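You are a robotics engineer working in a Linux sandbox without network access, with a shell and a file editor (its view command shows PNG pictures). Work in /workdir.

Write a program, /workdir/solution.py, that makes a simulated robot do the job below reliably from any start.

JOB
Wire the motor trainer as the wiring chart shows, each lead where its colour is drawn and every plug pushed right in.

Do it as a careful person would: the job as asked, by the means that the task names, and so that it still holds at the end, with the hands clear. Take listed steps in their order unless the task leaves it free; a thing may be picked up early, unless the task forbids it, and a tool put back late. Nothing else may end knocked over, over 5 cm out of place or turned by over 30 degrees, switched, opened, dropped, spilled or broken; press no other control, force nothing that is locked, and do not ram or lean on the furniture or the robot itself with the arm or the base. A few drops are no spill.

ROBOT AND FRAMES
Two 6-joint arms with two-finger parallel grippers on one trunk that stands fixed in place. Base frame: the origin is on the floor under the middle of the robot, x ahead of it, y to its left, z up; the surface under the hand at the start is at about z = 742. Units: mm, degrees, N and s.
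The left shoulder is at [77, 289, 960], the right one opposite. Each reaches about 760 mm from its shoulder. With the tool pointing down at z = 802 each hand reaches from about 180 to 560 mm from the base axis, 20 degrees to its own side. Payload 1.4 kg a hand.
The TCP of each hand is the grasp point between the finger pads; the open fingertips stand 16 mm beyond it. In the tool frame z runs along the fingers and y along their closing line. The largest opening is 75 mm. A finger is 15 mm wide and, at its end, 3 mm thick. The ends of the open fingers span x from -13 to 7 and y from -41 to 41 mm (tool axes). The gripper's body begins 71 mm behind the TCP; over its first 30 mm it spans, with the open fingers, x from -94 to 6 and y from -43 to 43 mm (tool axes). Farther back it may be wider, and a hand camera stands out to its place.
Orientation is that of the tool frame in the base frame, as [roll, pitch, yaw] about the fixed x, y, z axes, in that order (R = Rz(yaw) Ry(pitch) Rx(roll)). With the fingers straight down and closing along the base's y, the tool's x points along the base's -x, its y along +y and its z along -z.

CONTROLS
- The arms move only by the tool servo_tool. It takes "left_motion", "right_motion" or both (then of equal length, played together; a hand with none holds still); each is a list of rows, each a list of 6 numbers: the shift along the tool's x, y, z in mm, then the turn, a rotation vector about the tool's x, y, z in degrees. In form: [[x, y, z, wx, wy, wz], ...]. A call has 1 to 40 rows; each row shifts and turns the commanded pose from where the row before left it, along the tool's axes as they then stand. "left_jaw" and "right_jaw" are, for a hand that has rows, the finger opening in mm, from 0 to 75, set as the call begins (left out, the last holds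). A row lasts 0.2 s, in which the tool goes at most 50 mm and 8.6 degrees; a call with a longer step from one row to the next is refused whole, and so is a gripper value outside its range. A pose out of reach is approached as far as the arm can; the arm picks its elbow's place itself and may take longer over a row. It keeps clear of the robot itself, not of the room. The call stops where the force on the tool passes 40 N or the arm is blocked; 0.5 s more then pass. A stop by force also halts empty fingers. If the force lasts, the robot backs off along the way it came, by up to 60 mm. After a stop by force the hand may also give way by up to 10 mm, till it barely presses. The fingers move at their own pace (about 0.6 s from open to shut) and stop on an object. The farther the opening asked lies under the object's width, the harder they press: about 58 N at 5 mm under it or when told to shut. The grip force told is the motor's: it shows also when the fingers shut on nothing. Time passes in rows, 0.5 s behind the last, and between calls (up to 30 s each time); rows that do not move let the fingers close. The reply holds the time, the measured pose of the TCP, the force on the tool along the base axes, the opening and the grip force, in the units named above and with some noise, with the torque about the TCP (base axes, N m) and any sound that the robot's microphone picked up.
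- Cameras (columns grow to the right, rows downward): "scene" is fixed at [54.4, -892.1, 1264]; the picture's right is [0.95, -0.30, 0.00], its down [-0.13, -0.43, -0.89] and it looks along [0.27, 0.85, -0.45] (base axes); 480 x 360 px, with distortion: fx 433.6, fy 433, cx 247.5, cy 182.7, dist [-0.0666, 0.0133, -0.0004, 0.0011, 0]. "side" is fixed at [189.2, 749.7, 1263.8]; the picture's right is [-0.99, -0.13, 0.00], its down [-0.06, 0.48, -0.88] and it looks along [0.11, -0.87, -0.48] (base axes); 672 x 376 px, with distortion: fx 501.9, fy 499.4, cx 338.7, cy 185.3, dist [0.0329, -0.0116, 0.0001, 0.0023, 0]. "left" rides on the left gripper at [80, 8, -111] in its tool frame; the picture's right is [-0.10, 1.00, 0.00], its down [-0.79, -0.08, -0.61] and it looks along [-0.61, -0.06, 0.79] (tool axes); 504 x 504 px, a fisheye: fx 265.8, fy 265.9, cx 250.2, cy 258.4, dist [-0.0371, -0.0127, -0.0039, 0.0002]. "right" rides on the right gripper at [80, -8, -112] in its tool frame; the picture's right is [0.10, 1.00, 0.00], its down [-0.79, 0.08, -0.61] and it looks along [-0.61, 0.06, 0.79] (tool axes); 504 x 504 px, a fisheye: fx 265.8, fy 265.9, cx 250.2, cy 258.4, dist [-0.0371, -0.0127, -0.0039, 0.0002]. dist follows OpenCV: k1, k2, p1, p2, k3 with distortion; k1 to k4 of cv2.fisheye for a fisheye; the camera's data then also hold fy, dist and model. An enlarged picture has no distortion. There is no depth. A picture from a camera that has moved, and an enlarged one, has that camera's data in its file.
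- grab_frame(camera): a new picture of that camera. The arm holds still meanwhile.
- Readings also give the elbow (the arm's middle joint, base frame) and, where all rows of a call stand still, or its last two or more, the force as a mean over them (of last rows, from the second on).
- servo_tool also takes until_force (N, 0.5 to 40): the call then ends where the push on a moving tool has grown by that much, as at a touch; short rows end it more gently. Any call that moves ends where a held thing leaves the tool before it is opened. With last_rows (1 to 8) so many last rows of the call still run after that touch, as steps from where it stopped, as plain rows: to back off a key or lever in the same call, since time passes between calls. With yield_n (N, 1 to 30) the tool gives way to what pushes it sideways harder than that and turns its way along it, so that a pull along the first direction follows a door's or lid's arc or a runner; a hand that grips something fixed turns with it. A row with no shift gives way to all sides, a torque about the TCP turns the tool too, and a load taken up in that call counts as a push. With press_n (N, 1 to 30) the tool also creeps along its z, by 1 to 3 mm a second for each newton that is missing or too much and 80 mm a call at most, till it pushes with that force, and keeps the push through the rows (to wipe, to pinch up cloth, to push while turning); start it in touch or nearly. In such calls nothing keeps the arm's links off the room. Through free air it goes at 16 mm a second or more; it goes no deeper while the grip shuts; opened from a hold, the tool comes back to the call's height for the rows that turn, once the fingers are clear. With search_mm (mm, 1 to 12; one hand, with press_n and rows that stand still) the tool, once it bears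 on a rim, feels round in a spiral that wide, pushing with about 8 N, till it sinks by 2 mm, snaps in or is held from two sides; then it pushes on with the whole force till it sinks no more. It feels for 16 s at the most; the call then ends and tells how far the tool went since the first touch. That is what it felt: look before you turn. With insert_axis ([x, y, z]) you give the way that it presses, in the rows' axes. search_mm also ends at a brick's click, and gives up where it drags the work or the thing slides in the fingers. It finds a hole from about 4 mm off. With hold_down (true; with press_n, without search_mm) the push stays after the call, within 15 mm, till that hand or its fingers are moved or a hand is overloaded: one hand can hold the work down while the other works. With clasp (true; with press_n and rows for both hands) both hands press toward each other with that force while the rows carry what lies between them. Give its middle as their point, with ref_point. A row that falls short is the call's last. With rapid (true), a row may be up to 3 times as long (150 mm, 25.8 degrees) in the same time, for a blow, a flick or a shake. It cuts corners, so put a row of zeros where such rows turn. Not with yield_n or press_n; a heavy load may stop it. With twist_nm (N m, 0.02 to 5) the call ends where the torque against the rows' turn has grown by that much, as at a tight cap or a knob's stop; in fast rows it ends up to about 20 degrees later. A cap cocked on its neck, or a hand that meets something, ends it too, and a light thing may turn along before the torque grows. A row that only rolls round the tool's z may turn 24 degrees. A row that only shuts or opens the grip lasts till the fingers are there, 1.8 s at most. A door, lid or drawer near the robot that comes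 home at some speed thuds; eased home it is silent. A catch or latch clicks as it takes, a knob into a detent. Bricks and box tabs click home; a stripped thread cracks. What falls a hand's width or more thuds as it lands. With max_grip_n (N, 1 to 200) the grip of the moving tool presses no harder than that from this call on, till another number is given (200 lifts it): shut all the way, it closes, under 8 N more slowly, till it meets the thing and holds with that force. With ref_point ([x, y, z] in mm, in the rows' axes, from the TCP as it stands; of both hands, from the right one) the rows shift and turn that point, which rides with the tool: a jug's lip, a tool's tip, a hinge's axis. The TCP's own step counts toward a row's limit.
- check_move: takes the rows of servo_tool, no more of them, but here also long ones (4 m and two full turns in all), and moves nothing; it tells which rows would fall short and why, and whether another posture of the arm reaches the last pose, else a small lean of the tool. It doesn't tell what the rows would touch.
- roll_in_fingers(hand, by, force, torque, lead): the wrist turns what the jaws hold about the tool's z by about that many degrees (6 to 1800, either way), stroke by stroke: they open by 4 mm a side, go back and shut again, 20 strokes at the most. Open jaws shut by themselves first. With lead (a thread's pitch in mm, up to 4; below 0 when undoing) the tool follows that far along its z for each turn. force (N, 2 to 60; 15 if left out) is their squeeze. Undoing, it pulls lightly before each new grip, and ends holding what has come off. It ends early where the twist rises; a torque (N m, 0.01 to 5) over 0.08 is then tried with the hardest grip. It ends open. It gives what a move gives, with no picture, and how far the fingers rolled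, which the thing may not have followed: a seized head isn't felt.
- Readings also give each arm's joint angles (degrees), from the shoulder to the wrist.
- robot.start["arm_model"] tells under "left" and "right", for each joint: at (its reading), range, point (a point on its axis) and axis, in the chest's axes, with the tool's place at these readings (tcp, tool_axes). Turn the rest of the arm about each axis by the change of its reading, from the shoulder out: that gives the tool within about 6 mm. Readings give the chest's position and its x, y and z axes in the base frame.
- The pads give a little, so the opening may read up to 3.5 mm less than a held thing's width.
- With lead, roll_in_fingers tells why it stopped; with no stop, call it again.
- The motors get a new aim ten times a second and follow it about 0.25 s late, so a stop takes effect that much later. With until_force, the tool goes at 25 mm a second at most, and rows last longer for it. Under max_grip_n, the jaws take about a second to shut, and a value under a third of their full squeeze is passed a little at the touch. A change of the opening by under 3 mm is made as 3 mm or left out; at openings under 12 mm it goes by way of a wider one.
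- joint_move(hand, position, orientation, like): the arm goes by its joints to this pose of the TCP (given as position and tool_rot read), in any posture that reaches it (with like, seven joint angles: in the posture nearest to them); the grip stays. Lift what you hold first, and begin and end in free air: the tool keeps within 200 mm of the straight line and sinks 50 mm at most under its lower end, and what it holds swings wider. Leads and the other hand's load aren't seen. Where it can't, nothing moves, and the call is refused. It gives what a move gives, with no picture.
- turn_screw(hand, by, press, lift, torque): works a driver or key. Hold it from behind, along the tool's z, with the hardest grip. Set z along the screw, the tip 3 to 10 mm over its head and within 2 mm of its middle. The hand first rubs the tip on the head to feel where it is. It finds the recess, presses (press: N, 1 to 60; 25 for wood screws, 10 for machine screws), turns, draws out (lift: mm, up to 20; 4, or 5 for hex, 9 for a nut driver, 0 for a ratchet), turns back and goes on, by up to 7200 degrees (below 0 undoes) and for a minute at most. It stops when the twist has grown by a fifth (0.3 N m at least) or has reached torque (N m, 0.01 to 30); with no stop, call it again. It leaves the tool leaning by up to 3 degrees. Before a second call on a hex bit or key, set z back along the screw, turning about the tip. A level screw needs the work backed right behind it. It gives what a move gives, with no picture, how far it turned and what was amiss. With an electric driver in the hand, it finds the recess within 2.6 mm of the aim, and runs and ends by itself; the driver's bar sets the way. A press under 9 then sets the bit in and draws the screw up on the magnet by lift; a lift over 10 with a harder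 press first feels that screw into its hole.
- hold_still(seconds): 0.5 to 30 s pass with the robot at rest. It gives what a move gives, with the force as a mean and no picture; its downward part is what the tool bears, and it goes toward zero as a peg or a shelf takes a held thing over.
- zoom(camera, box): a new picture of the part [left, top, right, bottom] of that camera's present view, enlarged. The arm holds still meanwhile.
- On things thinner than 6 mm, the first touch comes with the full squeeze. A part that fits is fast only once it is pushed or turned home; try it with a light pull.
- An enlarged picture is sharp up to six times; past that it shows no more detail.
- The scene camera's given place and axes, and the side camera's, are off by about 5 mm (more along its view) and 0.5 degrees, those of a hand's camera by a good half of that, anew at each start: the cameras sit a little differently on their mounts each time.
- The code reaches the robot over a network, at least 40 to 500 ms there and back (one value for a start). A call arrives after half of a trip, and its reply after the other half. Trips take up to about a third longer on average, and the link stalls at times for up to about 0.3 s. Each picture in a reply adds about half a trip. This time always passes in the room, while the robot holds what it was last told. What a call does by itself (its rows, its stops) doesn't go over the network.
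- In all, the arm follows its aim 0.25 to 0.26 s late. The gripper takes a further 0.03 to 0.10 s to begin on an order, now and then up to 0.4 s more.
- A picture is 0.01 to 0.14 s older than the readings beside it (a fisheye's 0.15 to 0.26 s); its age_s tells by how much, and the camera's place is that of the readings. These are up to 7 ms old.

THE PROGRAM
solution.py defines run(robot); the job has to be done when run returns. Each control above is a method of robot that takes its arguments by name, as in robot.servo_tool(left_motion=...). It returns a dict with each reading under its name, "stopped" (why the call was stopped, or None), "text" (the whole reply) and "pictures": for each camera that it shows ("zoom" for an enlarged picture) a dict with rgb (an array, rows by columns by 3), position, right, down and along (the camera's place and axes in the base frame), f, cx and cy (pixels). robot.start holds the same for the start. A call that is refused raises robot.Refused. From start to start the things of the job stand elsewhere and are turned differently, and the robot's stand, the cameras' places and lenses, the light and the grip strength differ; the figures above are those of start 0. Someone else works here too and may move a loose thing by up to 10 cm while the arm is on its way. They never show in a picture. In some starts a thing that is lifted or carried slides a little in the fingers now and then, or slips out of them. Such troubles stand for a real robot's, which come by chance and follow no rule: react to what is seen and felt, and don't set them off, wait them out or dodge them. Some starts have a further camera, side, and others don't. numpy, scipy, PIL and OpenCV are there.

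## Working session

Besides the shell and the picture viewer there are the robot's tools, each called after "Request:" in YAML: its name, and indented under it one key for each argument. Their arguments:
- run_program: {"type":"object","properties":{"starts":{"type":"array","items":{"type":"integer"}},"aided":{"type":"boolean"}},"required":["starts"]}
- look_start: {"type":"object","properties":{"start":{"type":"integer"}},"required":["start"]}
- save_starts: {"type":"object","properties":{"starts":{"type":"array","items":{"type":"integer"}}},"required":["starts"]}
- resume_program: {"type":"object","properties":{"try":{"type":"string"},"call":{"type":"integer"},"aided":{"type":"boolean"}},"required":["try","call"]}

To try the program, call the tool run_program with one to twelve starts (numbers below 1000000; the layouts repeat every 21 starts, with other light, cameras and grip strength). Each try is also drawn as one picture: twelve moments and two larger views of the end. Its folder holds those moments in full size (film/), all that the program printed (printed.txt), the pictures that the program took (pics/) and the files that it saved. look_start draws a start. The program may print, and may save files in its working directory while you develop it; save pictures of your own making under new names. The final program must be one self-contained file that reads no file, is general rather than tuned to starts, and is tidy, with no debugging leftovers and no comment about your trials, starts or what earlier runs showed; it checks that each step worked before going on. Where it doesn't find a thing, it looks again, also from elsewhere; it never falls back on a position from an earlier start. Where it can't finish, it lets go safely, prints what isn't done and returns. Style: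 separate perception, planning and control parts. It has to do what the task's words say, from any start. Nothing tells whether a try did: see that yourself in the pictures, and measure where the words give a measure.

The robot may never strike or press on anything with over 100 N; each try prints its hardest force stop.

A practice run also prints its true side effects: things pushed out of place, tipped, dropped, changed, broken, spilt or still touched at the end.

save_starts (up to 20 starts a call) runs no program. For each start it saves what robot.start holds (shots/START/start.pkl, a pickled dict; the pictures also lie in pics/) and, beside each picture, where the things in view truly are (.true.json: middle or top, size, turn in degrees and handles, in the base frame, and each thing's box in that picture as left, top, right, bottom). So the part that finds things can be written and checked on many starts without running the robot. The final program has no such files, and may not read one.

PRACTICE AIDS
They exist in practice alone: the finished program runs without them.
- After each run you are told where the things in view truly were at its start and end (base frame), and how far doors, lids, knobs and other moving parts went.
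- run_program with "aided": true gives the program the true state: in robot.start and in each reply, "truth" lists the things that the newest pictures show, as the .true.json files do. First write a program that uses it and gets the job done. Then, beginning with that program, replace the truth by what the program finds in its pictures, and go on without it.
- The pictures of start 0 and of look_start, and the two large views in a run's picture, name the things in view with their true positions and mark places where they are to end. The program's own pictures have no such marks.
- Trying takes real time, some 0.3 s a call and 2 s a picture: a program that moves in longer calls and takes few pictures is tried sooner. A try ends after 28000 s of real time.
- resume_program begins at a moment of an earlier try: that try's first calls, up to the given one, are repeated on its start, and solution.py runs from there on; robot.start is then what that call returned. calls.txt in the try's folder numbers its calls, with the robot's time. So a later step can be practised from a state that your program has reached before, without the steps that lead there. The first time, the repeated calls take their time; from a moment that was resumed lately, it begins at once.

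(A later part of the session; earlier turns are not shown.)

```bash
cd /workdir; ls; wc -l src/*.py; cat build.py; cat dev/harness.py; ls runs | tail -20
```

```text
build.py
dev
lg
mont.py
pics
runs
shots
solution.py
src
start0
v
  203 src/a_geometry.py
  293 src/b_panel.py
   64 src/c_chart.py
  228 src/d_plugs.py
  114 src/h_room.py
  174 src/i_plans.py
   95 src/m_arm.py
  163 src/n_skills.py
  172 src/z_job.py
 1506 total
import glob,sys,re
src=''.join(open(f).read() for f in sorted(glob.glob('/workdir/src/[a-z]_*.py')))
open('/workdir/dev/prog.py','w').write(src+'\n\ndef note(*a): pass\ndef show(*a,**k): pass\ndef checkpoint(*a): pass\n')
final=''.join(l for l in src.splitlines(True) if not l.rstrip().endswith('#dev'))
open('/workdir/dev/final.py','w').write(final)
import sys,pickle,json,os,traceback,time,glob
sys.path.insert(0,'/workdir/dev'); sys.path.insert(0,'/workdir')
import prog
from prog import *
from PIL import Image
np.set_printoptions(precision=1,suppress=True,linewidth=220,legacy='1.25')
class Wrap:
    def __init__(s,rb,n=0): s.rb=rb; s.n=n; s.start=rb.start; s.Refused=rb.Refused; s.last=rb.start; s.truth=None
    def __getattr__(s,k):
        def f(**kw):
            r=getattr(s.rb,k)(**kw); s.n+=1
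            if 'clock' in r: s.last=r
            if r.get('truth'): s.truth=r['truth']
            if r.get('heard') and 'snap' not in str(r['heard']): prog.note('HEARD',r['heard'])
            return r
        return f
class Pk(pickle.Pickler):
    def persistent_id(s,o): return 'R' if isinstance(o,Wrap) else None
def go(robot,resume=None,then=None,limit=None):
    R=Wrap(robot); f=open('log.txt','w'); os.makedirs('fits',exist_ok=True); os.makedirs('ck',exist_ok=True); cnt=[0]; last={}
    def note(*a): print('%4d'%R.n,*[round(float(x),2) if isinstance(x,float) else x for x in a],file=f,flush=True)
    def show(kind,*a):
        if kind!='fit': return
        pics,plug,edges,found=a; p=pics[0]; im=np.clip(p.rgb,0,255).astype(np.uint8).copy(); pts=edges[0][0]
        for u,ok in zip(p.project(apply(plug,pts)),found): cv2.circle(im,tuple(np.int32(u*16)),14,(0,255,255) if ok else (255,0,255),-1,8,4)
        k=last[R.n]=last.get(R.n,-1)+1; Image.fromarray(im).save('fits/%04d_%d.jpg'%(R.n,k),quality=88)
        if k==0:
            q=copy.copy(p); q.rgb=p.rgb.astype(np.uint8); pickle.dump((q,plug),open('fits/%04d.pkl'%R.n,'wb'))
    class Done(Exception): pass
    def checkpoint(job,tag,*a):
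        note('==',tag,*a,'t=%.0f'%R.last['clock'],dict(job.room.plugged)); Pk(open('ck/%04d.pkl'%R.n,'wb')).dump(job)
        if tag=='plug':
            cnt[0]+=1
            if limit and cnt[0]>limit: raise Done
    prog.note,prog.show,prog.checkpoint=note,show,checkpoint; t0=time.time()
    try:
        if resume:
            u=pickle.Unpickler(open(resume,'rb')); u.persistent_load=lambda i:R; job=u.load(); R.n=int(os.path.basename(resume)[:4])
            then(job,R) if then else job.wire()
        else: prog.run(R)
    except Done: pass
    except Exception: traceback.print_exc(file=f); print('ERR')
    note('END real %.0f cpu %.0f'%(time.time()-t0,time.process_time())); f.flush()
012_start0
013_start0
014_start12
014_start5
015_start0
015_start10
015_start14
015_start18
015_start19
015_start20
015_start3
015_start9
016_start0
017_start10
017_start18
017_start19
017_start3
017_start33
017_start9
018_start0
```

```bash
cd /workdir; cat src/a_geometry.py src/b_panel.py
```

```text
"""Wires the motor trainer as its chart shows.

Each plug is pinched near its rear end, swung pin-down in a light grip against a wall of the
trainer, lined up over its socket by the hand's camera and pushed in until it snaps home.

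Units are mm, degrees and N. Poses are 4 x 4 matrices. The panel frame lies in the middle of
the trainer's top: x to the right, y away from the robot, z up.
"""
import copy
import itertools
from dataclasses import dataclass

import cv2
import numpy as np
from scipy.optimize import least_squares, linear_sum_assignment
from scipy.spatial.transform import Rotation

# ---------------------------------------------------------------------------------------------
# Dimensions of the things
# ---------------------------------------------------------------------------------------------

TABLE_Z = 742.0
PANEL_Z = 792.0
PANEL_HALF = np.array([145.0, 99.0])
SOCKET_NAMES = ["+12 V", "0 V", "controller SPEED", "controller DIR", "V+", "OUT 1",
                "GND", "OUT 2", "driver SPEED", "driver DIR", "M 1", "M 2"]
SOCKETS = np.array([[-119, 34, 0], [-79, 34, 0], [-119, -58, 0], [-79, -58, 0],
                    [-23, 46, 0], [23, 46, 0], [-23, 2, 0], [23, 2, 0],
                    [-23, -58, 0], [23, -58, 0], [79, -58, 0], [119, -58, 0]], float)
SOCKET_RADIUS = 9.0
PRINTED_FRAMES = np.array([[-138.82, -59.16, 1.18, 90.82], [-138.82, -59.16, -91.78, -6.19],
                           [-45.82, 47.82, -90.78, 90.82], [60.19, 137.82, -90.78, 90.82]])

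PIN_LENGTH = 16.0
PLUG_RADIUS = 6.0

UP = np.array([0.0, 0.0, 1.0])


# ---------------------------------------------------------------------------------------------
# Geometry
# ---------------------------------------------------------------------------------------------

def norm(v):
    return np.linalg.norm(v, axis=-1)


def unit(v):
    v = np.asarray(v, float)
    return v / (norm(v)[..., None] + 1e-12)


def sin(angle):
    return np.sin(np.radians(angle))


def cos(angle):
    return np.cos(np.radians(angle))


def atan2(y, x):
    return np.degrees(np.arctan2(y, x))


def wrap(angle):
    return (angle + 180) % 360 - 180


def azimuth(v):
    return atan2(v[1], v[0])


def heading(angle):
    return np.array([cos(angle), sin(angle), 0.0])


def rot_x(angle):
    c, s = cos(angle), sin(angle)
    return np.array([[1, 0, 0], [0, c, -s], [0, s, c]])


def rot_y(angle):
    c, s = cos(angle), sin(angle)
    return np.array([[c, 0, s], [0, 1, 0], [-s, 0, c]])


def rot_z(angle):
    c, s = cos(angle), sin(angle)
    return np.array([[c, -s, 0], [s, c, 0], [0, 0, 1]])


def rot(vector):
    return cv2.Rodrigues(np.radians(np.asarray(vector, float)))[0]


def rot_vector(R):
    return Rotation.from_matrix(R).as_rotvec(degrees=True)


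def pose(R, p):
    T = np.eye(4)
    T[:3, :3], T[:3, 3] = R, p
    return T


def inverse(T):
    return pose(T[:3, :3].T, -T[:3, :3].T @ T[:3, 3])


def apply(T, points):
    return np.asarray(points, float) @ T[:3, :3].T + T[:3, 3]


def shifted(T, shift):
    return pose(T[:3, :3], T[:3, 3] + shift)


def step_pose(step):
    """The pose that a shift and a rotation vector stand for."""
    return pose(rot(step[3:6]), step[:3])


def pose_step(T):
    return np.r_[T[:3, 3], rot_vector(T[:3, :3])]


# ---------------------------------------------------------------------------------------------
# The arms' kinematics
# ---------------------------------------------------------------------------------------------

HANDS = {"left": 1, "right": -1}
UPPER_ARM, FOREARM, WRIST_LINK, ELBOW_OFFSET = 264.0, 252.2, 73.8, 13.77
WRIST_TO_TCP = np.array([44.0, 0.0, 166.4])
JOINT_MIN = np.array([-148.0, -88.0, 25.0, -88.0, 2.0, -118.0])
JOINT_MAX = np.array([173.0, 118.0, 175.0, 88.0, 178.0, 118.0])
JOINT_STIFFNESS = np.array([80.0, 80.0, 80.0, 10.0, 10.0, 10.0])  # N m / rad


def shoulder(hand):
    return np.array([60.0, 300.0 * HANDS[hand], 960.0])


def chain(hand, q):
    """The tool's pose, and a point on and the direction of each joint's axis."""
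    s = HANDS[hand]
    R1 = rot_z(-s * q[0])
    p2 = shoulder(hand) + 20 * R1[:, 0]
    p3 = p2 + UPPER_ARM * (R1 @ rot_y(q[1]))[:, 2]
    p4 = p3 + FOREARM * (R1 @ rot_y(q[1] + q[2] - ELBOW_OFFSET))[:, 2]
    R4 = R1 @ rot_y(q[1] + q[2] + q[3])
    p5 = p4 + WRIST_LINK * R4[:, 2]
    R5 = R4 @ rot_x(-s * (q[4] - 90))
    R6 = R5 @ rot_z(-s * q[5])
    points = np.array([shoulder(hand), p2, p3, p4, p5, p5])
    axes = np.array([-s * UP, R1[:, 1], R1[:, 1], R1[:, 1], -s * R4[:, 0], -s * R5[:, 2]])
    return pose(R6, p5 + R6 @ WRIST_TO_TCP), points, axes


def forward(hand, q):
    return chain(hand, q)[0]


def joints_for(hand, T):
    """Joint angles for a pose of the tool; out of reach, those of the stretched arm."""
    s, R = HANDS[hand], T[:3, :3]
    wrist = T[:3, 3] - R @ WRIST_TO_TCP - shoulder(hand)
    swing = azimuth(wrist)
    M = rot_z(-swing) @ R
    pitch = atan2(M[0, 2], M[2, 2]) % 360
    lean = np.degrees(np.arcsin(np.clip(-M[1, 2], -1, 1)))
    roll = azimuth((rot_y(pitch) @ rot_x(lean)).T @ M[:, 0])
    r = norm(wrist[:2]) - 20 - WRIST_LINK * sin(pitch)
    z = wrist[2] - WRIST_LINK * cos(pitch)
    c = (r * r + z * z - UPPER_ARM ** 2 - FOREARM ** 2) / (2 * UPPER_ARM * FOREARM)
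    elbow = np.degrees(np.arccos(np.clip(c, -1, 1)))
    lift = atan2(r, z) - atan2(FOREARM * sin(elbow), UPPER_ARM + FOREARM * cos(elbow))
    elbow += ELBOW_OFFSET
    return np.array([-s * swing, lift, elbow, pitch - lift - elbow, 90 - s * lean, -s * roll])


def joint_margin(q):
    return min((q - JOINT_MIN).min(), (JOINT_MAX - q).min())


def joint_give(hand, q, point, force):
    """How far the soft joints have to be commanded ahead to exert a force at a point."""
    T, points, axes = chain(hand, q)
    torque = np.cross(axes, apply(T, point) - points) @ force / 1000
    return np.degrees(torque / JOINT_STIFFNESS)


def hand_pose(place, facing, tilt=0.0, roll=0.0, point=(0, 0, 0)):
    """The pose that brings a point of the tool to a place.

    The hand faces the way that its camera looks, and tilt leans the fingers that way.
    """
    R = rot_z(facing) @ rot_y(180 - tilt) @ rot_x(roll)
    return pose(R, place - R @ np.asarray(point, float))


def read_pose(reply, hand):
    R = Rotation.from_euler("xyz", reply[hand + "_tool_rot"], degrees=True).as_matrix()
    return pose(R, reply[hand + "_position"])


# ---------------------------------------------------------------------------------------------
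# Perception: pictures
# ---------------------------------------------------------------------------------------------

class Picture:
    """A picture with its lens and the colour that it shows for the grey sockets.

    read is the camera's pose as the robot reads it, pose as it is calibrated; fixed tells
    whether the panel was made out in the picture.
    """

    def __init__(self, data, neutral=(160.0, 160.0, 160.0)):
        self.rgb, self.neutral = np.asarray(data["rgb"], np.float32), np.array(neutral)
        u, _, v = np.linalg.svd(np.array([data["right"], data["down"], data["along"]]).T)
        self.read = self.pose = pose(u @ v, data["position"])
        self.focal = np.array([data["f"], data.get("fy", data["f"])])
        self.centre = np.array([data["cx"], data["cy"]]) - 0.5
        self.fisheye = data["dist"] if data.get("model") == "fisheye" else None
        self.fixed = False

    def in_frame(self, frame):
        """The same picture, posed in another frame."""
        other = copy.copy(self)
        other.pose = inverse(frame) @ self.pose
        return other

    def _stretch(self, angle):
        return np.polyval([*self.fisheye[3::-1], 1.0], angle * angle)

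    def pixel(self, points):
        """Where points given in the camera's own frame appear."""
        if self.fisheye is None:
            flat = points[..., :2] / np.maximum(points[..., 2:], 1e-3)
        else:
            angle = np.minimum(np.arctan2(norm(points[..., :2]), points[..., 2]), 1.3)
            flat = unit(points[..., :2]) * (angle * self._stretch(angle))[..., None]
        return flat * self.focal + self.centre

    def ray(self, pixels):
        """The directions of pixels in the camera's own frame."""
        flat = (np.asarray(pixels, float) - self.centre) / self.focal
        if self.fisheye is None:
            return unit(np.concatenate([flat, np.ones_like(flat[..., :1])], -1))
        angle = radius = norm(flat)
        for _ in range(10):
            angle = np.minimum(radius / self._stretch(angle), 1.3)
        angle = angle[..., None]
        return np.concatenate([unit(flat) * np.sin(angle), np.cos(angle)], -1)

    def project(self, points, camera=None):
        return self.pixel(apply(inverse(self.pose if camera is None else camera), points))

    def shows(self, pixels):
        inside = ((pixels > 2) & (pixels < np.array(self.rgb.shape[1::-1]) - 3)).all(-1)
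        if self.fisheye is not None:
            inside &= norm((pixels - self.centre) / self.focal) < 1.0
        return inside

    @property
    def grey(self):
        return self.rgb[..., 1:].mean(-1)


def sample(image, pixels):
    """The image's values at an array of pixels; NaN outside it."""
    pixels = np.asarray(pixels, np.float32)
    grid = pixels if pixels.ndim == 3 else pixels.reshape(1, -1, 2)
    values = cv2.remap(image, grid, None, cv2.INTER_LINEAR, borderValue=[np.nan] * 4)
    return values.reshape(pixels.shape[:-1] + image.shape[2:])


def plane_grid(half_x, half_y, step):
    x, y = np.meshgrid(np.arange(-half_x, half_x, step), np.arange(-half_y, half_y, step))
    return np.stack([x, y, np.zeros_like(x)], -1).astype(float)


def peak_offset(values, best):
    """Refines each row's best index by a parabola through its neighbours."""
    rows = np.arange(len(best))
    left, middle, right = (values[rows, best + k] for k in (-1, 0, 1))
    return np.clip(0.5 * (left - right) / (left - 2 * middle + right - 1e-9), -1, 1)


# ---------------------------------------------------------------------------------------------
# Perception: the trainer's panel
# ---------------------------------------------------------------------------------------------

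def panel_marks():
    """Points along the socket rims and printed lines: places, normals, and which are lines."""
    marks = [(*(socket + SOCKET_RADIUS * heading(a)), *heading(a), 0)
             for socket in SOCKETS for a in range(0, 360, 18)]
    for x0, x1, y0, y1 in PRINTED_FRAMES:
        marks += [(x, y, 0, 1, 0, 0, 1) for x in (x0, x1) for y in np.arange(y0 + 4, y1 - 3, 4)]
        marks += [(x, y, 0, 0, 1, 0, 1) for y in (y0, y1) for x in np.arange(x0 + 4, x1 - 3, 4)]
    marks = np.array(marks)
    return marks[:, :3], marks[:, 3:6], marks[:, 6] > 0


MARK_PLACES, MARK_NORMALS, MARK_IS_LINE = panel_marks()


def find_dots(contrast, step, layout, radius, scales, turns):
    """Searches a flat map for a pattern of dots; gives each dot's place as (column, row)."""
    contrast = cv2.GaussianBlur(contrast, (0, 0), 2.0)
    half = np.int32(np.abs(layout).max(0) * max(scales) / step + 18)
    best, found = -np.inf, None
    for scale, turn in itertools.product(scales, turns):
        dots = layout @ rot_z(turn)[:2, :2].T * scale / step + half
        template = np.zeros(2 * half[::-1], np.float32)
        for dot in dots:
            cv2.circle(template, tuple(np.int32(dot * 16)), int(radius / step * 16), 1, -1, 8, 4)
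        template = cv2.GaussianBlur(template, (0, 0), 2.5)
        template -= cv2.GaussianBlur(template, (0, 0), 7)
        match = cv2.matchTemplate(contrast, template, cv2.TM_CCORR) / np.linalg.norm(template)
        _, score, _, corner = cv2.minMaxLoc(match)
        if score > best:
            best, found = score, dots + corner
    smooth = np.pad(cv2.GaussianBlur(contrast, (0, 0), 1.5), 4)
    for dot in found:
        column, row = np.clip(np.int32(dot.round()), 0, np.array(contrast.shape[::-1]) - 1)
        window = smooth[row:row + 9, column:column + 9]
        dot[:] = np.array(cv2.minMaxLoc(window)[3]) + (column - 4, row - 4)
    return found


def search_panel(picture, camera):
    """The camera's rough pose over the panel, from a guess that may be far off."""
    half, step = 330, 2.0
    grey = np.nan_to_num(sample(picture.grey, picture.project(plane_grid(half, half, step), camera)))
    disc = cv2.getStructuringElement(cv2.MORPH_ELLIPSE, (15, 15))
    paper = cv2.morphologyEx(grey, cv2.MORPH_CLOSE, disc)
    contrast = np.clip((paper - grey) / (paper + 20), 0, 0.35)
    contrast *= np.clip(paper / np.percentile(paper, 97), 0, 1) ** 2
    dots = find_dots(contrast, step, SOCKETS[:, :2], SOCKET_RADIUS,
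                     (0.88, 0.94, 1.0, 1.06, 1.12), range(-30, 31, 3)) * step - half
    seen = picture.project(np.c_[dots, np.zeros(len(dots))], camera)
    turn = azimuth(dots[11] - dots[2])
    camera = inverse(pose(rot_z(turn), [*dots.mean(0), 0] - rot_z(turn) @ SOCKETS.mean(0))) @ camera

    def misses(x):
        return np.r_[(picture.project(SOCKETS, camera @ step_pose(x)) - seen).ravel(), x[3:] / 5]

    return camera @ step_pose(least_squares(misses, np.zeros(6), loss="cauchy", f_scale=1.5).x)


def locate_marks(picture, camera, reach):
    """Looks across each mark for it; gives which were seen and the rays to them."""
    step, pad, wide = 0.2, 10, 7
    across = np.arange(-reach - pad * step, reach + pad * step + 0.01, step)
    along, grey = np.cross(UP, MARK_NORMALS), picture.grey
    lines = MARK_PLACES[:, None] + across[:, None] * MARK_NORMALS[:, None]
    profile = np.mean([sample(grey, picture.project(lines + o * along[:, None], camera))
                       for o in (-0.5, 0, 0.5)], 0)
    seen = np.isfinite(profile).all(1) & (apply(inverse(camera), MARK_PLACES)[:, 2] > 20)
    profile = cv2.GaussianBlur(np.nan_to_num(profile), (9, 1), 1.5)

    def at(offset):
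        return profile[:, pad + offset:offset - pad]

    is_line, rows = MARK_IS_LINE[:, None], np.arange(len(profile))
    ridge = np.minimum(at(-wide), at(wide)) - at(0)
    strength = np.where(is_line, ridge, at(2) - at(-2)) / (at(wide) + 20)
    last = strength.shape[1] - 2
    best = (np.minimum(strength, 0.25) + 0.01 * strength).argmax(1)
    seen &= (best > 0) & (best <= last) & (strength[rows, best] > 0.03)
    best = np.clip(best, 1, last)
    sharp = np.where(is_line, -at(0), at(2) - at(-2))
    for _ in range(2):
        best = np.clip(best + np.argmax([sharp[rows, best + k] for k in (-1, 0, 1)], 0) - 1, 1, last)
    offset = across[pad + best] + step * peak_offset(sharp, best)
    return seen, unit(apply(inverse(camera), MARK_PLACES + offset[:, None] * MARK_NORMALS))


def track_panel(picture, camera):
    """Refines the camera's pose over the panel; None if too little of the print is seen."""
    for reach in (6, 4, 2.5, 1.5, 1.2):
        seen, rays = locate_marks(picture, camera, reach)
        if seen.sum() < 100:
            return None
        places, normals, rays = MARK_PLACES[seen], MARK_NORMALS[seen], rays[seen]
        weight = norm(picture.project(places + normals, camera) - picture.project(places, camera))
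        weight = np.minimum(weight, 3.3)

        def misses(x):
            moved = camera @ step_pose(x)
            d = rays @ moved[:3, :3].T
            hits = moved[:3, 3] - d * (moved[2, 3] / d[:, 2:])
            return np.r_[((hits - places) * normals).sum(1) * weight, x * 0.01]

        fit = least_squares(misses, np.zeros(6), loss="cauchy", f_scale=0.25 * reach)
        camera = camera @ step_pose(fit.x)
    errors = np.abs(fit.fun[:-6])
    close = errors < 0.3 * np.maximum(weight, 1)
    note("  track", seen.sum(), close.sum(), np.median(errors))  #dev
    if close.sum() < 110 or close.mean() < 0.55:
        return None
    return camera, np.linalg.inv(fit.jac.T @ fit.jac) * 0.5 ** 2


# ---------------------------------------------------------------------------------------------
# Perception: calibration of the arms against the panel
# ---------------------------------------------------------------------------------------------

class Calibration:
    """Estimates where the panel lies and how the hands truly stand, from views of the panel.

    Each arm has offsets of its joints, a sag of four joints under its weight, and offsets of
    its tool and its shoulder. A Kalman filter follows these and the panel's place and turn.
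    """

    ARM_MEAN = np.r_[np.zeros(6), 0.07, 0.02, 0.45, 0.8, np.zeros(12)]
    ARM_SPREAD = np.r_[[2] * 6, 0.04, 0.06, 0.2, 0.35, [4] * 3, [0.7] * 3, [4] * 3, [0.7] * 3]
    LINK_WEIGHTS = np.array([1.3, 1.0, 0.7, 0.9]) * 9.81e-3
    MODEL_NOISE = np.diag([0.7] * 3 + [0.15] * 3) ** 2

    def __init__(self, start):
        self.read_mount = {hand: inverse(read_pose(start, hand)) @ Picture(start["pictures"][hand]).read
                           for hand in HANDS}
        self.mount = dict(self.read_mount)
        self.state = np.r_[self.ARM_MEAN, self.ARM_MEAN, 420.0, 0.0, 0.0]
        self.covariance = np.diag(np.r_[self.ARM_SPREAD, self.ARM_SPREAD, 200, 200, 20] ** 2)

    @staticmethod
    def _panel(state):
        return pose(rot_z(state[-1] - 90), [state[-3], state[-2], PANEL_Z])

    @property
    def panel(self):
        return self._panel(self.state)

    def _true(self, hand, read, state):
        size = len(self.ARM_MEAN)
        errors = state[:size] if hand == "left" else state[size:2 * size]
        q = joints_for(hand, read)
        tool, points, axes = chain(hand, q)
        middles = np.array([points[1:3].mean(0), points[2:4].mean(0), points[4],
                            points[4] + 70 * tool[:3, 2]])
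        bend = errors[:6].copy()
        for j in range(1, 5):
            lever = self.LINK_WEIGHTS[j - 1:] @ (middles[j - 1:] - points[j])
            bend[j] += errors[5 + j] * (lever[0] * axes[j, 1] - lever[1] * axes[j, 0])
        base = pose(np.eye(3), points[0])
        return (base @ step_pose(errors[16:]) @ inverse(base) @ forward(hand, q + bend)
                @ inverse(tool) @ read @ step_pose(errors[10:16]))

    def true(self, hand, read):
        """Where the tool truly is at a read pose."""
        return self._true(hand, read, self.state)

    def reading_for(self, hand, true):
        """What has to be read for the tool to be at a true pose."""
        read = true
        for _ in range(4):
            read = read @ inverse(self.true(hand, read)) @ true
        return read

    def move_mount(self, hand, mount):
        """Adopts a camera's measured place on its hand; the tool's offset moves the other way."""
        first = 10 if hand == "left" else 10 + len(self.ARM_MEAN)
        self.state[first:first + 3] -= mount[:3, 3] - self.mount[hand][:3, 3]
        self.mount[hand] = mount

    def camera(self, hand, picture):
        return self.true(hand, picture.read @ inverse(self.read_mount[hand])) @ self.mount[hand]

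    def update(self, hand, picture, over_panel, spread):
        """Takes in a camera's pose over the panel, unless it contradicts what is known."""
        read = picture.read @ inverse(self.read_mount[hand])
        mount = self.mount[hand]
        seen = over_panel @ inverse(mount)
        R = mount[:3, :3]
        carry = np.block([[R, np.radians(np.cross(mount[:3, 3], R.T).T)], [np.zeros((3, 3)), R]])
        noise = self.MODEL_NOISE + carry @ spread @ carry.T

        def miss(state):
            return pose_step(inverse(self._panel(state) @ seen) @ self._true(hand, read, state))

        note("  fix", hand, miss(self.state), np.sqrt(np.diag(noise)))  #dev
        state = self.state
        for _ in range(3):
            now = miss(state)
            H = np.array([miss(state + d) - now for d in np.eye(len(state)) * 0.01]).T / 0.01
            surprise = -now - H @ (self.state - state)
            weight = np.linalg.inv(H @ self.covariance @ H.T + noise)
            gain = self.covariance @ H.T @ weight
            state = self.state + gain @ surprise
        note("     chi", surprise @ weight @ surprise, state[-3:])  #dev
        if surprise @ weight @ surprise > 150:
            return False
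        self.state, self.covariance = state, self.covariance - gain @ H @ self.covariance
        return True
```

```bash
cd /workdir; cat src/d_plugs.py
```

```text
# ---------------------------------------------------------------------------------------------
# Perception: plugs. A plug's frame lies in the middle of its body, with z toward the pin's tip.
# ---------------------------------------------------------------------------------------------

TIP = np.array([0.0, 0.0, 31.0])
BODY_PROFILE = np.array([(15, 5.25), (14.2, 6.08), (-14.2, 6.08), (-15, 5.25)])  # z, radius
PIN_PROFILE = np.array([(31, 1.2), (30.2, 2.0), (15, 2.0)])
RING = np.array([heading(a) for a in np.arange(0, 360, 7.5)])

# Shares of red, green and blue once the grey sockets are balanced to neutral.
PLUG_TINTS = {"red": (0.62, 0.20, 0.18), "black": (0.34, 0.335, 0.325), "yellow": (0.48, 0.40, 0.12),
              "green": (0.23, 0.50, 0.27), "blue": (0.18, 0.29, 0.53), "orange": (0.56, 0.305, 0.135)}
GREY_SOCKETS = [2, 3, 5, 7, 8, 9, 10, 11]


def clear_of_fingers(points):
    """Whether points, given in a hand camera's frame, are seen ahead of its fingertips."""
    return (points[..., 1] < -0.17 * points[..., 2]) & (points[..., 2] > 0)


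def socket_grey(picture, camera):
    """The colours that a picture shows on the grey sockets."""
    spots = np.array([SOCKETS[s] + 6 * heading(a) for s in GREY_SOCKETS for a in range(0, 360, 45)])
    pixels = picture.project(spots, camera)
    return sample(picture.rgb, pixels)[picture.shows(pixels) & clear_of_fingers(apply(inverse(camera), spots))]


def likeness(balanced, colour):
    """From 0 to 1, how much each pixel looks like a lead of that colour."""
    balanced = np.nan_to_num(balanced)
    light = balanced.sum(-1)
    off = norm(balanced / (light[..., None] + 0.01) - PLUG_TINTS[colour])
    if colour == "black":
        return np.clip((0.06 - off) / 0.025, 0, 1) * np.clip((1.9 - light) / 0.4, 0, 1)
    alike = np.clip((0.12 - off) / 0.06, 0, 1) * np.clip((light - 0.5) / 0.3, 0, 1)
    for other, tint in PLUG_TINTS.items():
        if other != colour:
            alike *= off < norm(balanced / (light[..., None] + 0.01) - tint) + 0.01
    return alike


def lying_plug(centre, direction):
    return pose(rot_z(direction) @ rot_y(90), centre)


def plug_templates():
    """For each direction of the pin, weights for maps of thick colour, colour and glint."""
    cells = plane_grid(34, 34, 1.0)
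    for direction in np.arange(0, 360, 7.5):
        along, across = cells @ heading(direction), np.abs(cells @ heading(direction + 90))

        def zone(back, front, inner, outer):
            inside = (along >= back) & (along <= front) & (across >= inner) & (across <= outer)
            return np.float32(inside / inside.sum())

        body = zone(-15, 14, 0, 5) - 0.7 * zone(-14, 14, 10, 15) - 0.5 * zone(-32, -23, 0, 9)
        ends = 0.25 * zone(-28, -17, 0, 1.5) - 0.5 * zone(18, 29, 0, 7)
        yield direction, np.dstack([body, ends, 0.3 * zone(18, 28, 0, 1.5)]) / 1.2


PLUG_TEMPLATES = list(plug_templates())


def find_lying_plugs(picture, colour, around, reach, hidden):
    """Plugs that lie on the level of a point, best first, each with a score of up to about 1.

    hidden lists the corners of convex things that are not to be searched.
    """
    grid = plane_grid(reach, reach, 1.0) + around
    pixels = picture.project(grid)
    usable = np.uint8(picture.shows(pixels) & clear_of_fingers(apply(inverse(picture.pose), grid)))
    eye = picture.pose[:3, 3]
    for corners in hidden:
        shadow = eye + (corners - eye) * ((around[2] - eye[2]) / np.minimum(corners[:, 2:] - eye[2], -20))
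        cv2.fillConvexPoly(usable, cv2.convexHull(np.int32(shadow[:, :2] - around[:2] + reach)), 0)
    balanced = np.float32(np.nan_to_num(sample(picture.rgb, pixels)) / picture.neutral)
    alike = np.float32(likeness(cv2.GaussianBlur(balanced, (0, 0), 0.8), colour))
    disc = cv2.getStructuringElement(cv2.MORPH_ELLIPSE, (7, 7))
    thick = cv2.morphologyEx(cv2.blur(alike, (3, 3)), cv2.MORPH_OPEN, disc)
    light = balanced.min(-1)
    glint = np.clip((light - cv2.morphologyEx(light, cv2.MORPH_OPEN, np.ones((9, 9)))) / 0.25, 0, 1)
    maps = np.pad(np.dstack([thick, alike, glint]), ((34, 33), (34, 33), (0, 0)), "edge")
    middles = (cv2.blur(thick, (9, 9)) > 0.6) & (cv2.blur(thick, (31, 31)) < 0.72)
    middles &= cv2.erode(usable, disc, iterations=2) > 0
    found = []
    for left, top, width, height, _ in cv2.connectedComponentsWithStats(np.uint8(middles))[2][1:]:
        patch = maps[top:top + height + 67, left:left + width + 67]
        scores = np.array([cv2.matchTemplate(patch, template, cv2.TM_CCORR) for _, template in PLUG_TEMPLATES])
        scores *= middles[top:top + height, left:left + width]
        places = grid[top:top + height, left:left + width]
        while scores.max() > 0.5:
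            turn, row, column = np.unravel_index(scores.argmax(), scores.shape)
            found.append((float(scores.max()), lying_plug(places[row, column], PLUG_TEMPLATES[turn][0])))
            scores[:, norm(places - places[row, column]) < 22] = 0
    return sorted(found, key=lambda entry: -entry[0])


def outline(picture, plug, profile, spacing):
    """Points along the outline of a turned shape, in the plug's frame, and their normals."""
    points = (profile[:, None, 1:] * RING + profile[:, None, :1] * UP).reshape(-1, 3)
    pixels = picture.project(apply(plug, points))
    hull = cv2.convexHull(np.float32(pixels), returnPoints=False)[:, 0]
    hull = np.r_[hull, hull[0]]
    length = np.r_[0, np.cumsum(norm(np.diff(pixels[hull], axis=0)))]
    at = np.arange(0, length[-1], spacing)
    edge = unit(np.diff(pixels[hull], axis=0))[np.searchsorted(length, at, "right") - 1]
    return (np.stack([np.interp(at, length, points[hull, i]) for i in range(3)], 1),
            edge[:, ::-1] * [1, -1], np.float32(pixels[hull]))


def plug_edges(picture, plug, colour, reach, rear):
    """Looks across a plug's expected outline, from its tip back to z = rear, for the true one."""
    scale = picture.focal[0] / norm(plug[:3, 3] - picture.pose[:3, 3])
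    body, body_normals, hull = outline(picture, plug, BODY_PROFILE, 0.5 * scale)
    pin, pin_normals, _ = outline(picture, plug, PIN_PROFILE, 0.4 * scale)
    keep = body[:, 2] > rear
    shown = np.array([cv2.pointPolygonTest(hull, tuple(pixel), True) < -0.7 * scale
                      for pixel in picture.project(apply(plug, pin))])
    points, normals = np.r_[body[keep], pin[shown]], np.r_[body_normals[keep], pin_normals[shown]]
    on_body = np.arange(len(points)) < keep.sum()
    pixels, step, pad = picture.project(apply(plug, points)), 0.5, 10
    span = max(2.0, reach * scale)
    across = step * np.arange(-round(span / step) - pad, round(span / step) + pad + 1)
    smooth = cv2.GaussianBlur(picture.rgb, (0, 0), 1.0) / np.float32(picture.neutral)
    profile = np.nan_to_num(sample(smooth, pixels[:, None] + across[:, None] * normals[:, None]))

    def at(values, offset):
        return values[:, pad + offset:values.shape[1] - pad + offset]

    change = norm(at(profile, 2) - at(profile, -2)) / 0.08
    alike = likeness(profile, colour)
    leaves = np.clip(0.15 + at(alike, -pad) - at(alike, pad), 0, 1)
    strength = np.tanh(change) * np.where(on_body[:, None], leaves, 0.7 * (1 - at(alike, -4)))
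    rows, last = np.arange(len(points)), change.shape[1] - 2
    near = np.exp(-0.5 * (across[pad:-pad] / span) ** 2)
    best = np.clip((strength * near * (1 + 0.1 * change)).argmax(1), 1, last)
    for _ in range(3):
        best = np.clip(best + np.argmax([change[rows, best + k] for k in (-1, 0, 1)], 0) - 1, 1, last)
    offset = across[pad + best] + step * peak_offset(change, best)
    return points, normals / scale, pixels + offset[:, None] * normals, strength[rows, best], on_body


def fit_plug(pictures, plug, colour, spread, rear=-16.0, reaches=(2.5, 1.5, 0.8, 0.5, 0.5)):
    """Fits a plug's outline to pictures; gives its pose and the share of the outline found.

    spread says how far the plug may be from the guess: along its x, y, z and about its x, y.
    """
    x = np.zeros(5)
    for reach in reaches:
        edges = [plug_edges(picture, plug @ step_pose(np.r_[x, 0]), colour, reach, rear)
                 for picture in pictures]

        def gaps(x):
            moved = plug @ step_pose(np.r_[x, 0])
            return np.concatenate([((picture.project(apply(moved, points)) - seen) * normals).sum(1)
                                   for picture, (points, normals, seen, _, _) in zip(pictures, edges)])

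        weight, on_body = (np.concatenate([edge[i] for edge in edges]) for i in (3, 4))
        for _ in range(4):
            gap = gaps(x)
            trust = weight / (1 + (gap / (0.2 * reach)) ** 2) / (0.5 * reach) ** 2
            J = np.array([gaps(x + d) - gap for d in np.eye(5) * 0.01]).T / 0.01
            prior = 1 / np.square(spread)
            x = x - np.linalg.solve(J.T * trust @ J + np.diag(prior), J.T @ (trust * gap) + prior * x)
    found = (np.abs(gaps(x)) < 0.35) & (weight > 0.25)
    show("fit", pictures, plug @ step_pose(np.r_[x, 0]), edges, found)  #dev
    return plug @ step_pose(np.r_[x, 0]), found[on_body].mean()


def outline_contrast(picture, alike, plug, rear):
    """How much more a plug's body looks like its colour just inside its outline than outside."""
    scale = picture.focal[0] / norm(plug[:3, 3] - picture.pose[:3, 3])
    points, normals, _ = outline(picture, plug, BODY_PROFILE, scale)
    keep = points[:, 2] > rear
    pixels, step = picture.project(apply(plug, points[keep])), 1.2 * scale * normals[keep]
    return np.nan_to_num(sample(alike, pixels - step) - sample(alike, pixels + step)).mean()


def likeness_map(picture, colour):
    alike = likeness(cv2.GaussianBlur(picture.rgb, (0, 0), 1.0) / picture.neutral, colour)
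    return cv2.GaussianBlur(np.float32(alike), (0, 0), 3.0)


PINCH = np.array([2.0, 0.0, 12.0])  # where a plug's axis passes between the pads, in the tool frame
PINCH_BEHIND_MIDDLE = 3.0


def held_plug(swing, slide=0.0):
    """A plug's pose in the tool frame: swung from the fingers' line toward the camera."""
    R = rot_y(swing)
    return pose(R, PINCH + (PINCH_BEHIND_MIDDLE + slide) * R[:, 2])


def swing_of(plug):
    return atan2(plug[0, 2], plug[2, 2])


def find_held_plug(picture, colour, swing):
    """The pose of a pin-down plug in the hand, in a picture posed in the tool frame, or None."""
    alike, fits = likeness_map(picture, colour), []
    for guess in (swing - 14, swing, swing + 14):
        plugs = [shifted(held_plug(guess, slide), [0, y, 0])
                 for slide in np.arange(-10, 14, 1.0) for y in (-1, 0, 1)]
        plug = max(plugs, key=lambda plug: outline_contrast(picture, alike, plug, 4))
        plug, found = fit_plug([picture], plug, colour, [3, 1.5, 4, 3, 12], rear=4)
        off_pinch = apply(inverse(plug), PINCH)[0]
        note("    held", guess, swing_of(plug), apply(plug, TIP), apply(inverse(plug), PINCH), found)  #dev
        fits.append((found - (off_pinch / 14) ** 2, plug))
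    found, plug = max(fits, key=lambda fit: fit[0])
    return plug if found > 0.4 else None


def standing_plug(socket, rise=0.0):
    """A plug's pose in the panel frame, short of home by rise."""
    return pose(rot_x(180), SOCKETS[socket] + (TIP[2] - PIN_LENGTH + rise) * UP)


def measure_rise(picture, socket, colour):
    """How far a plug stands out of its socket, in a picture posed in the panel frame, or None."""
    alike = likeness_map(picture, colour)
    plug = max((standing_plug(socket, rise) for rise in np.arange(0, 14, 1.0)),
               key=lambda plug: outline_contrast(picture, alike, plug, -16))
    plug, found = fit_plug([picture], plug, colour, [0.2, 0.2, 3, 1, 1], reaches=(1.5, 0.8, 0.5))
    rise = plug[2, 3] - standing_plug(socket)[2, 3]
    note("    rise", socket, colour, rise, found)  #dev
    return rise if found > 0.35 else None
```

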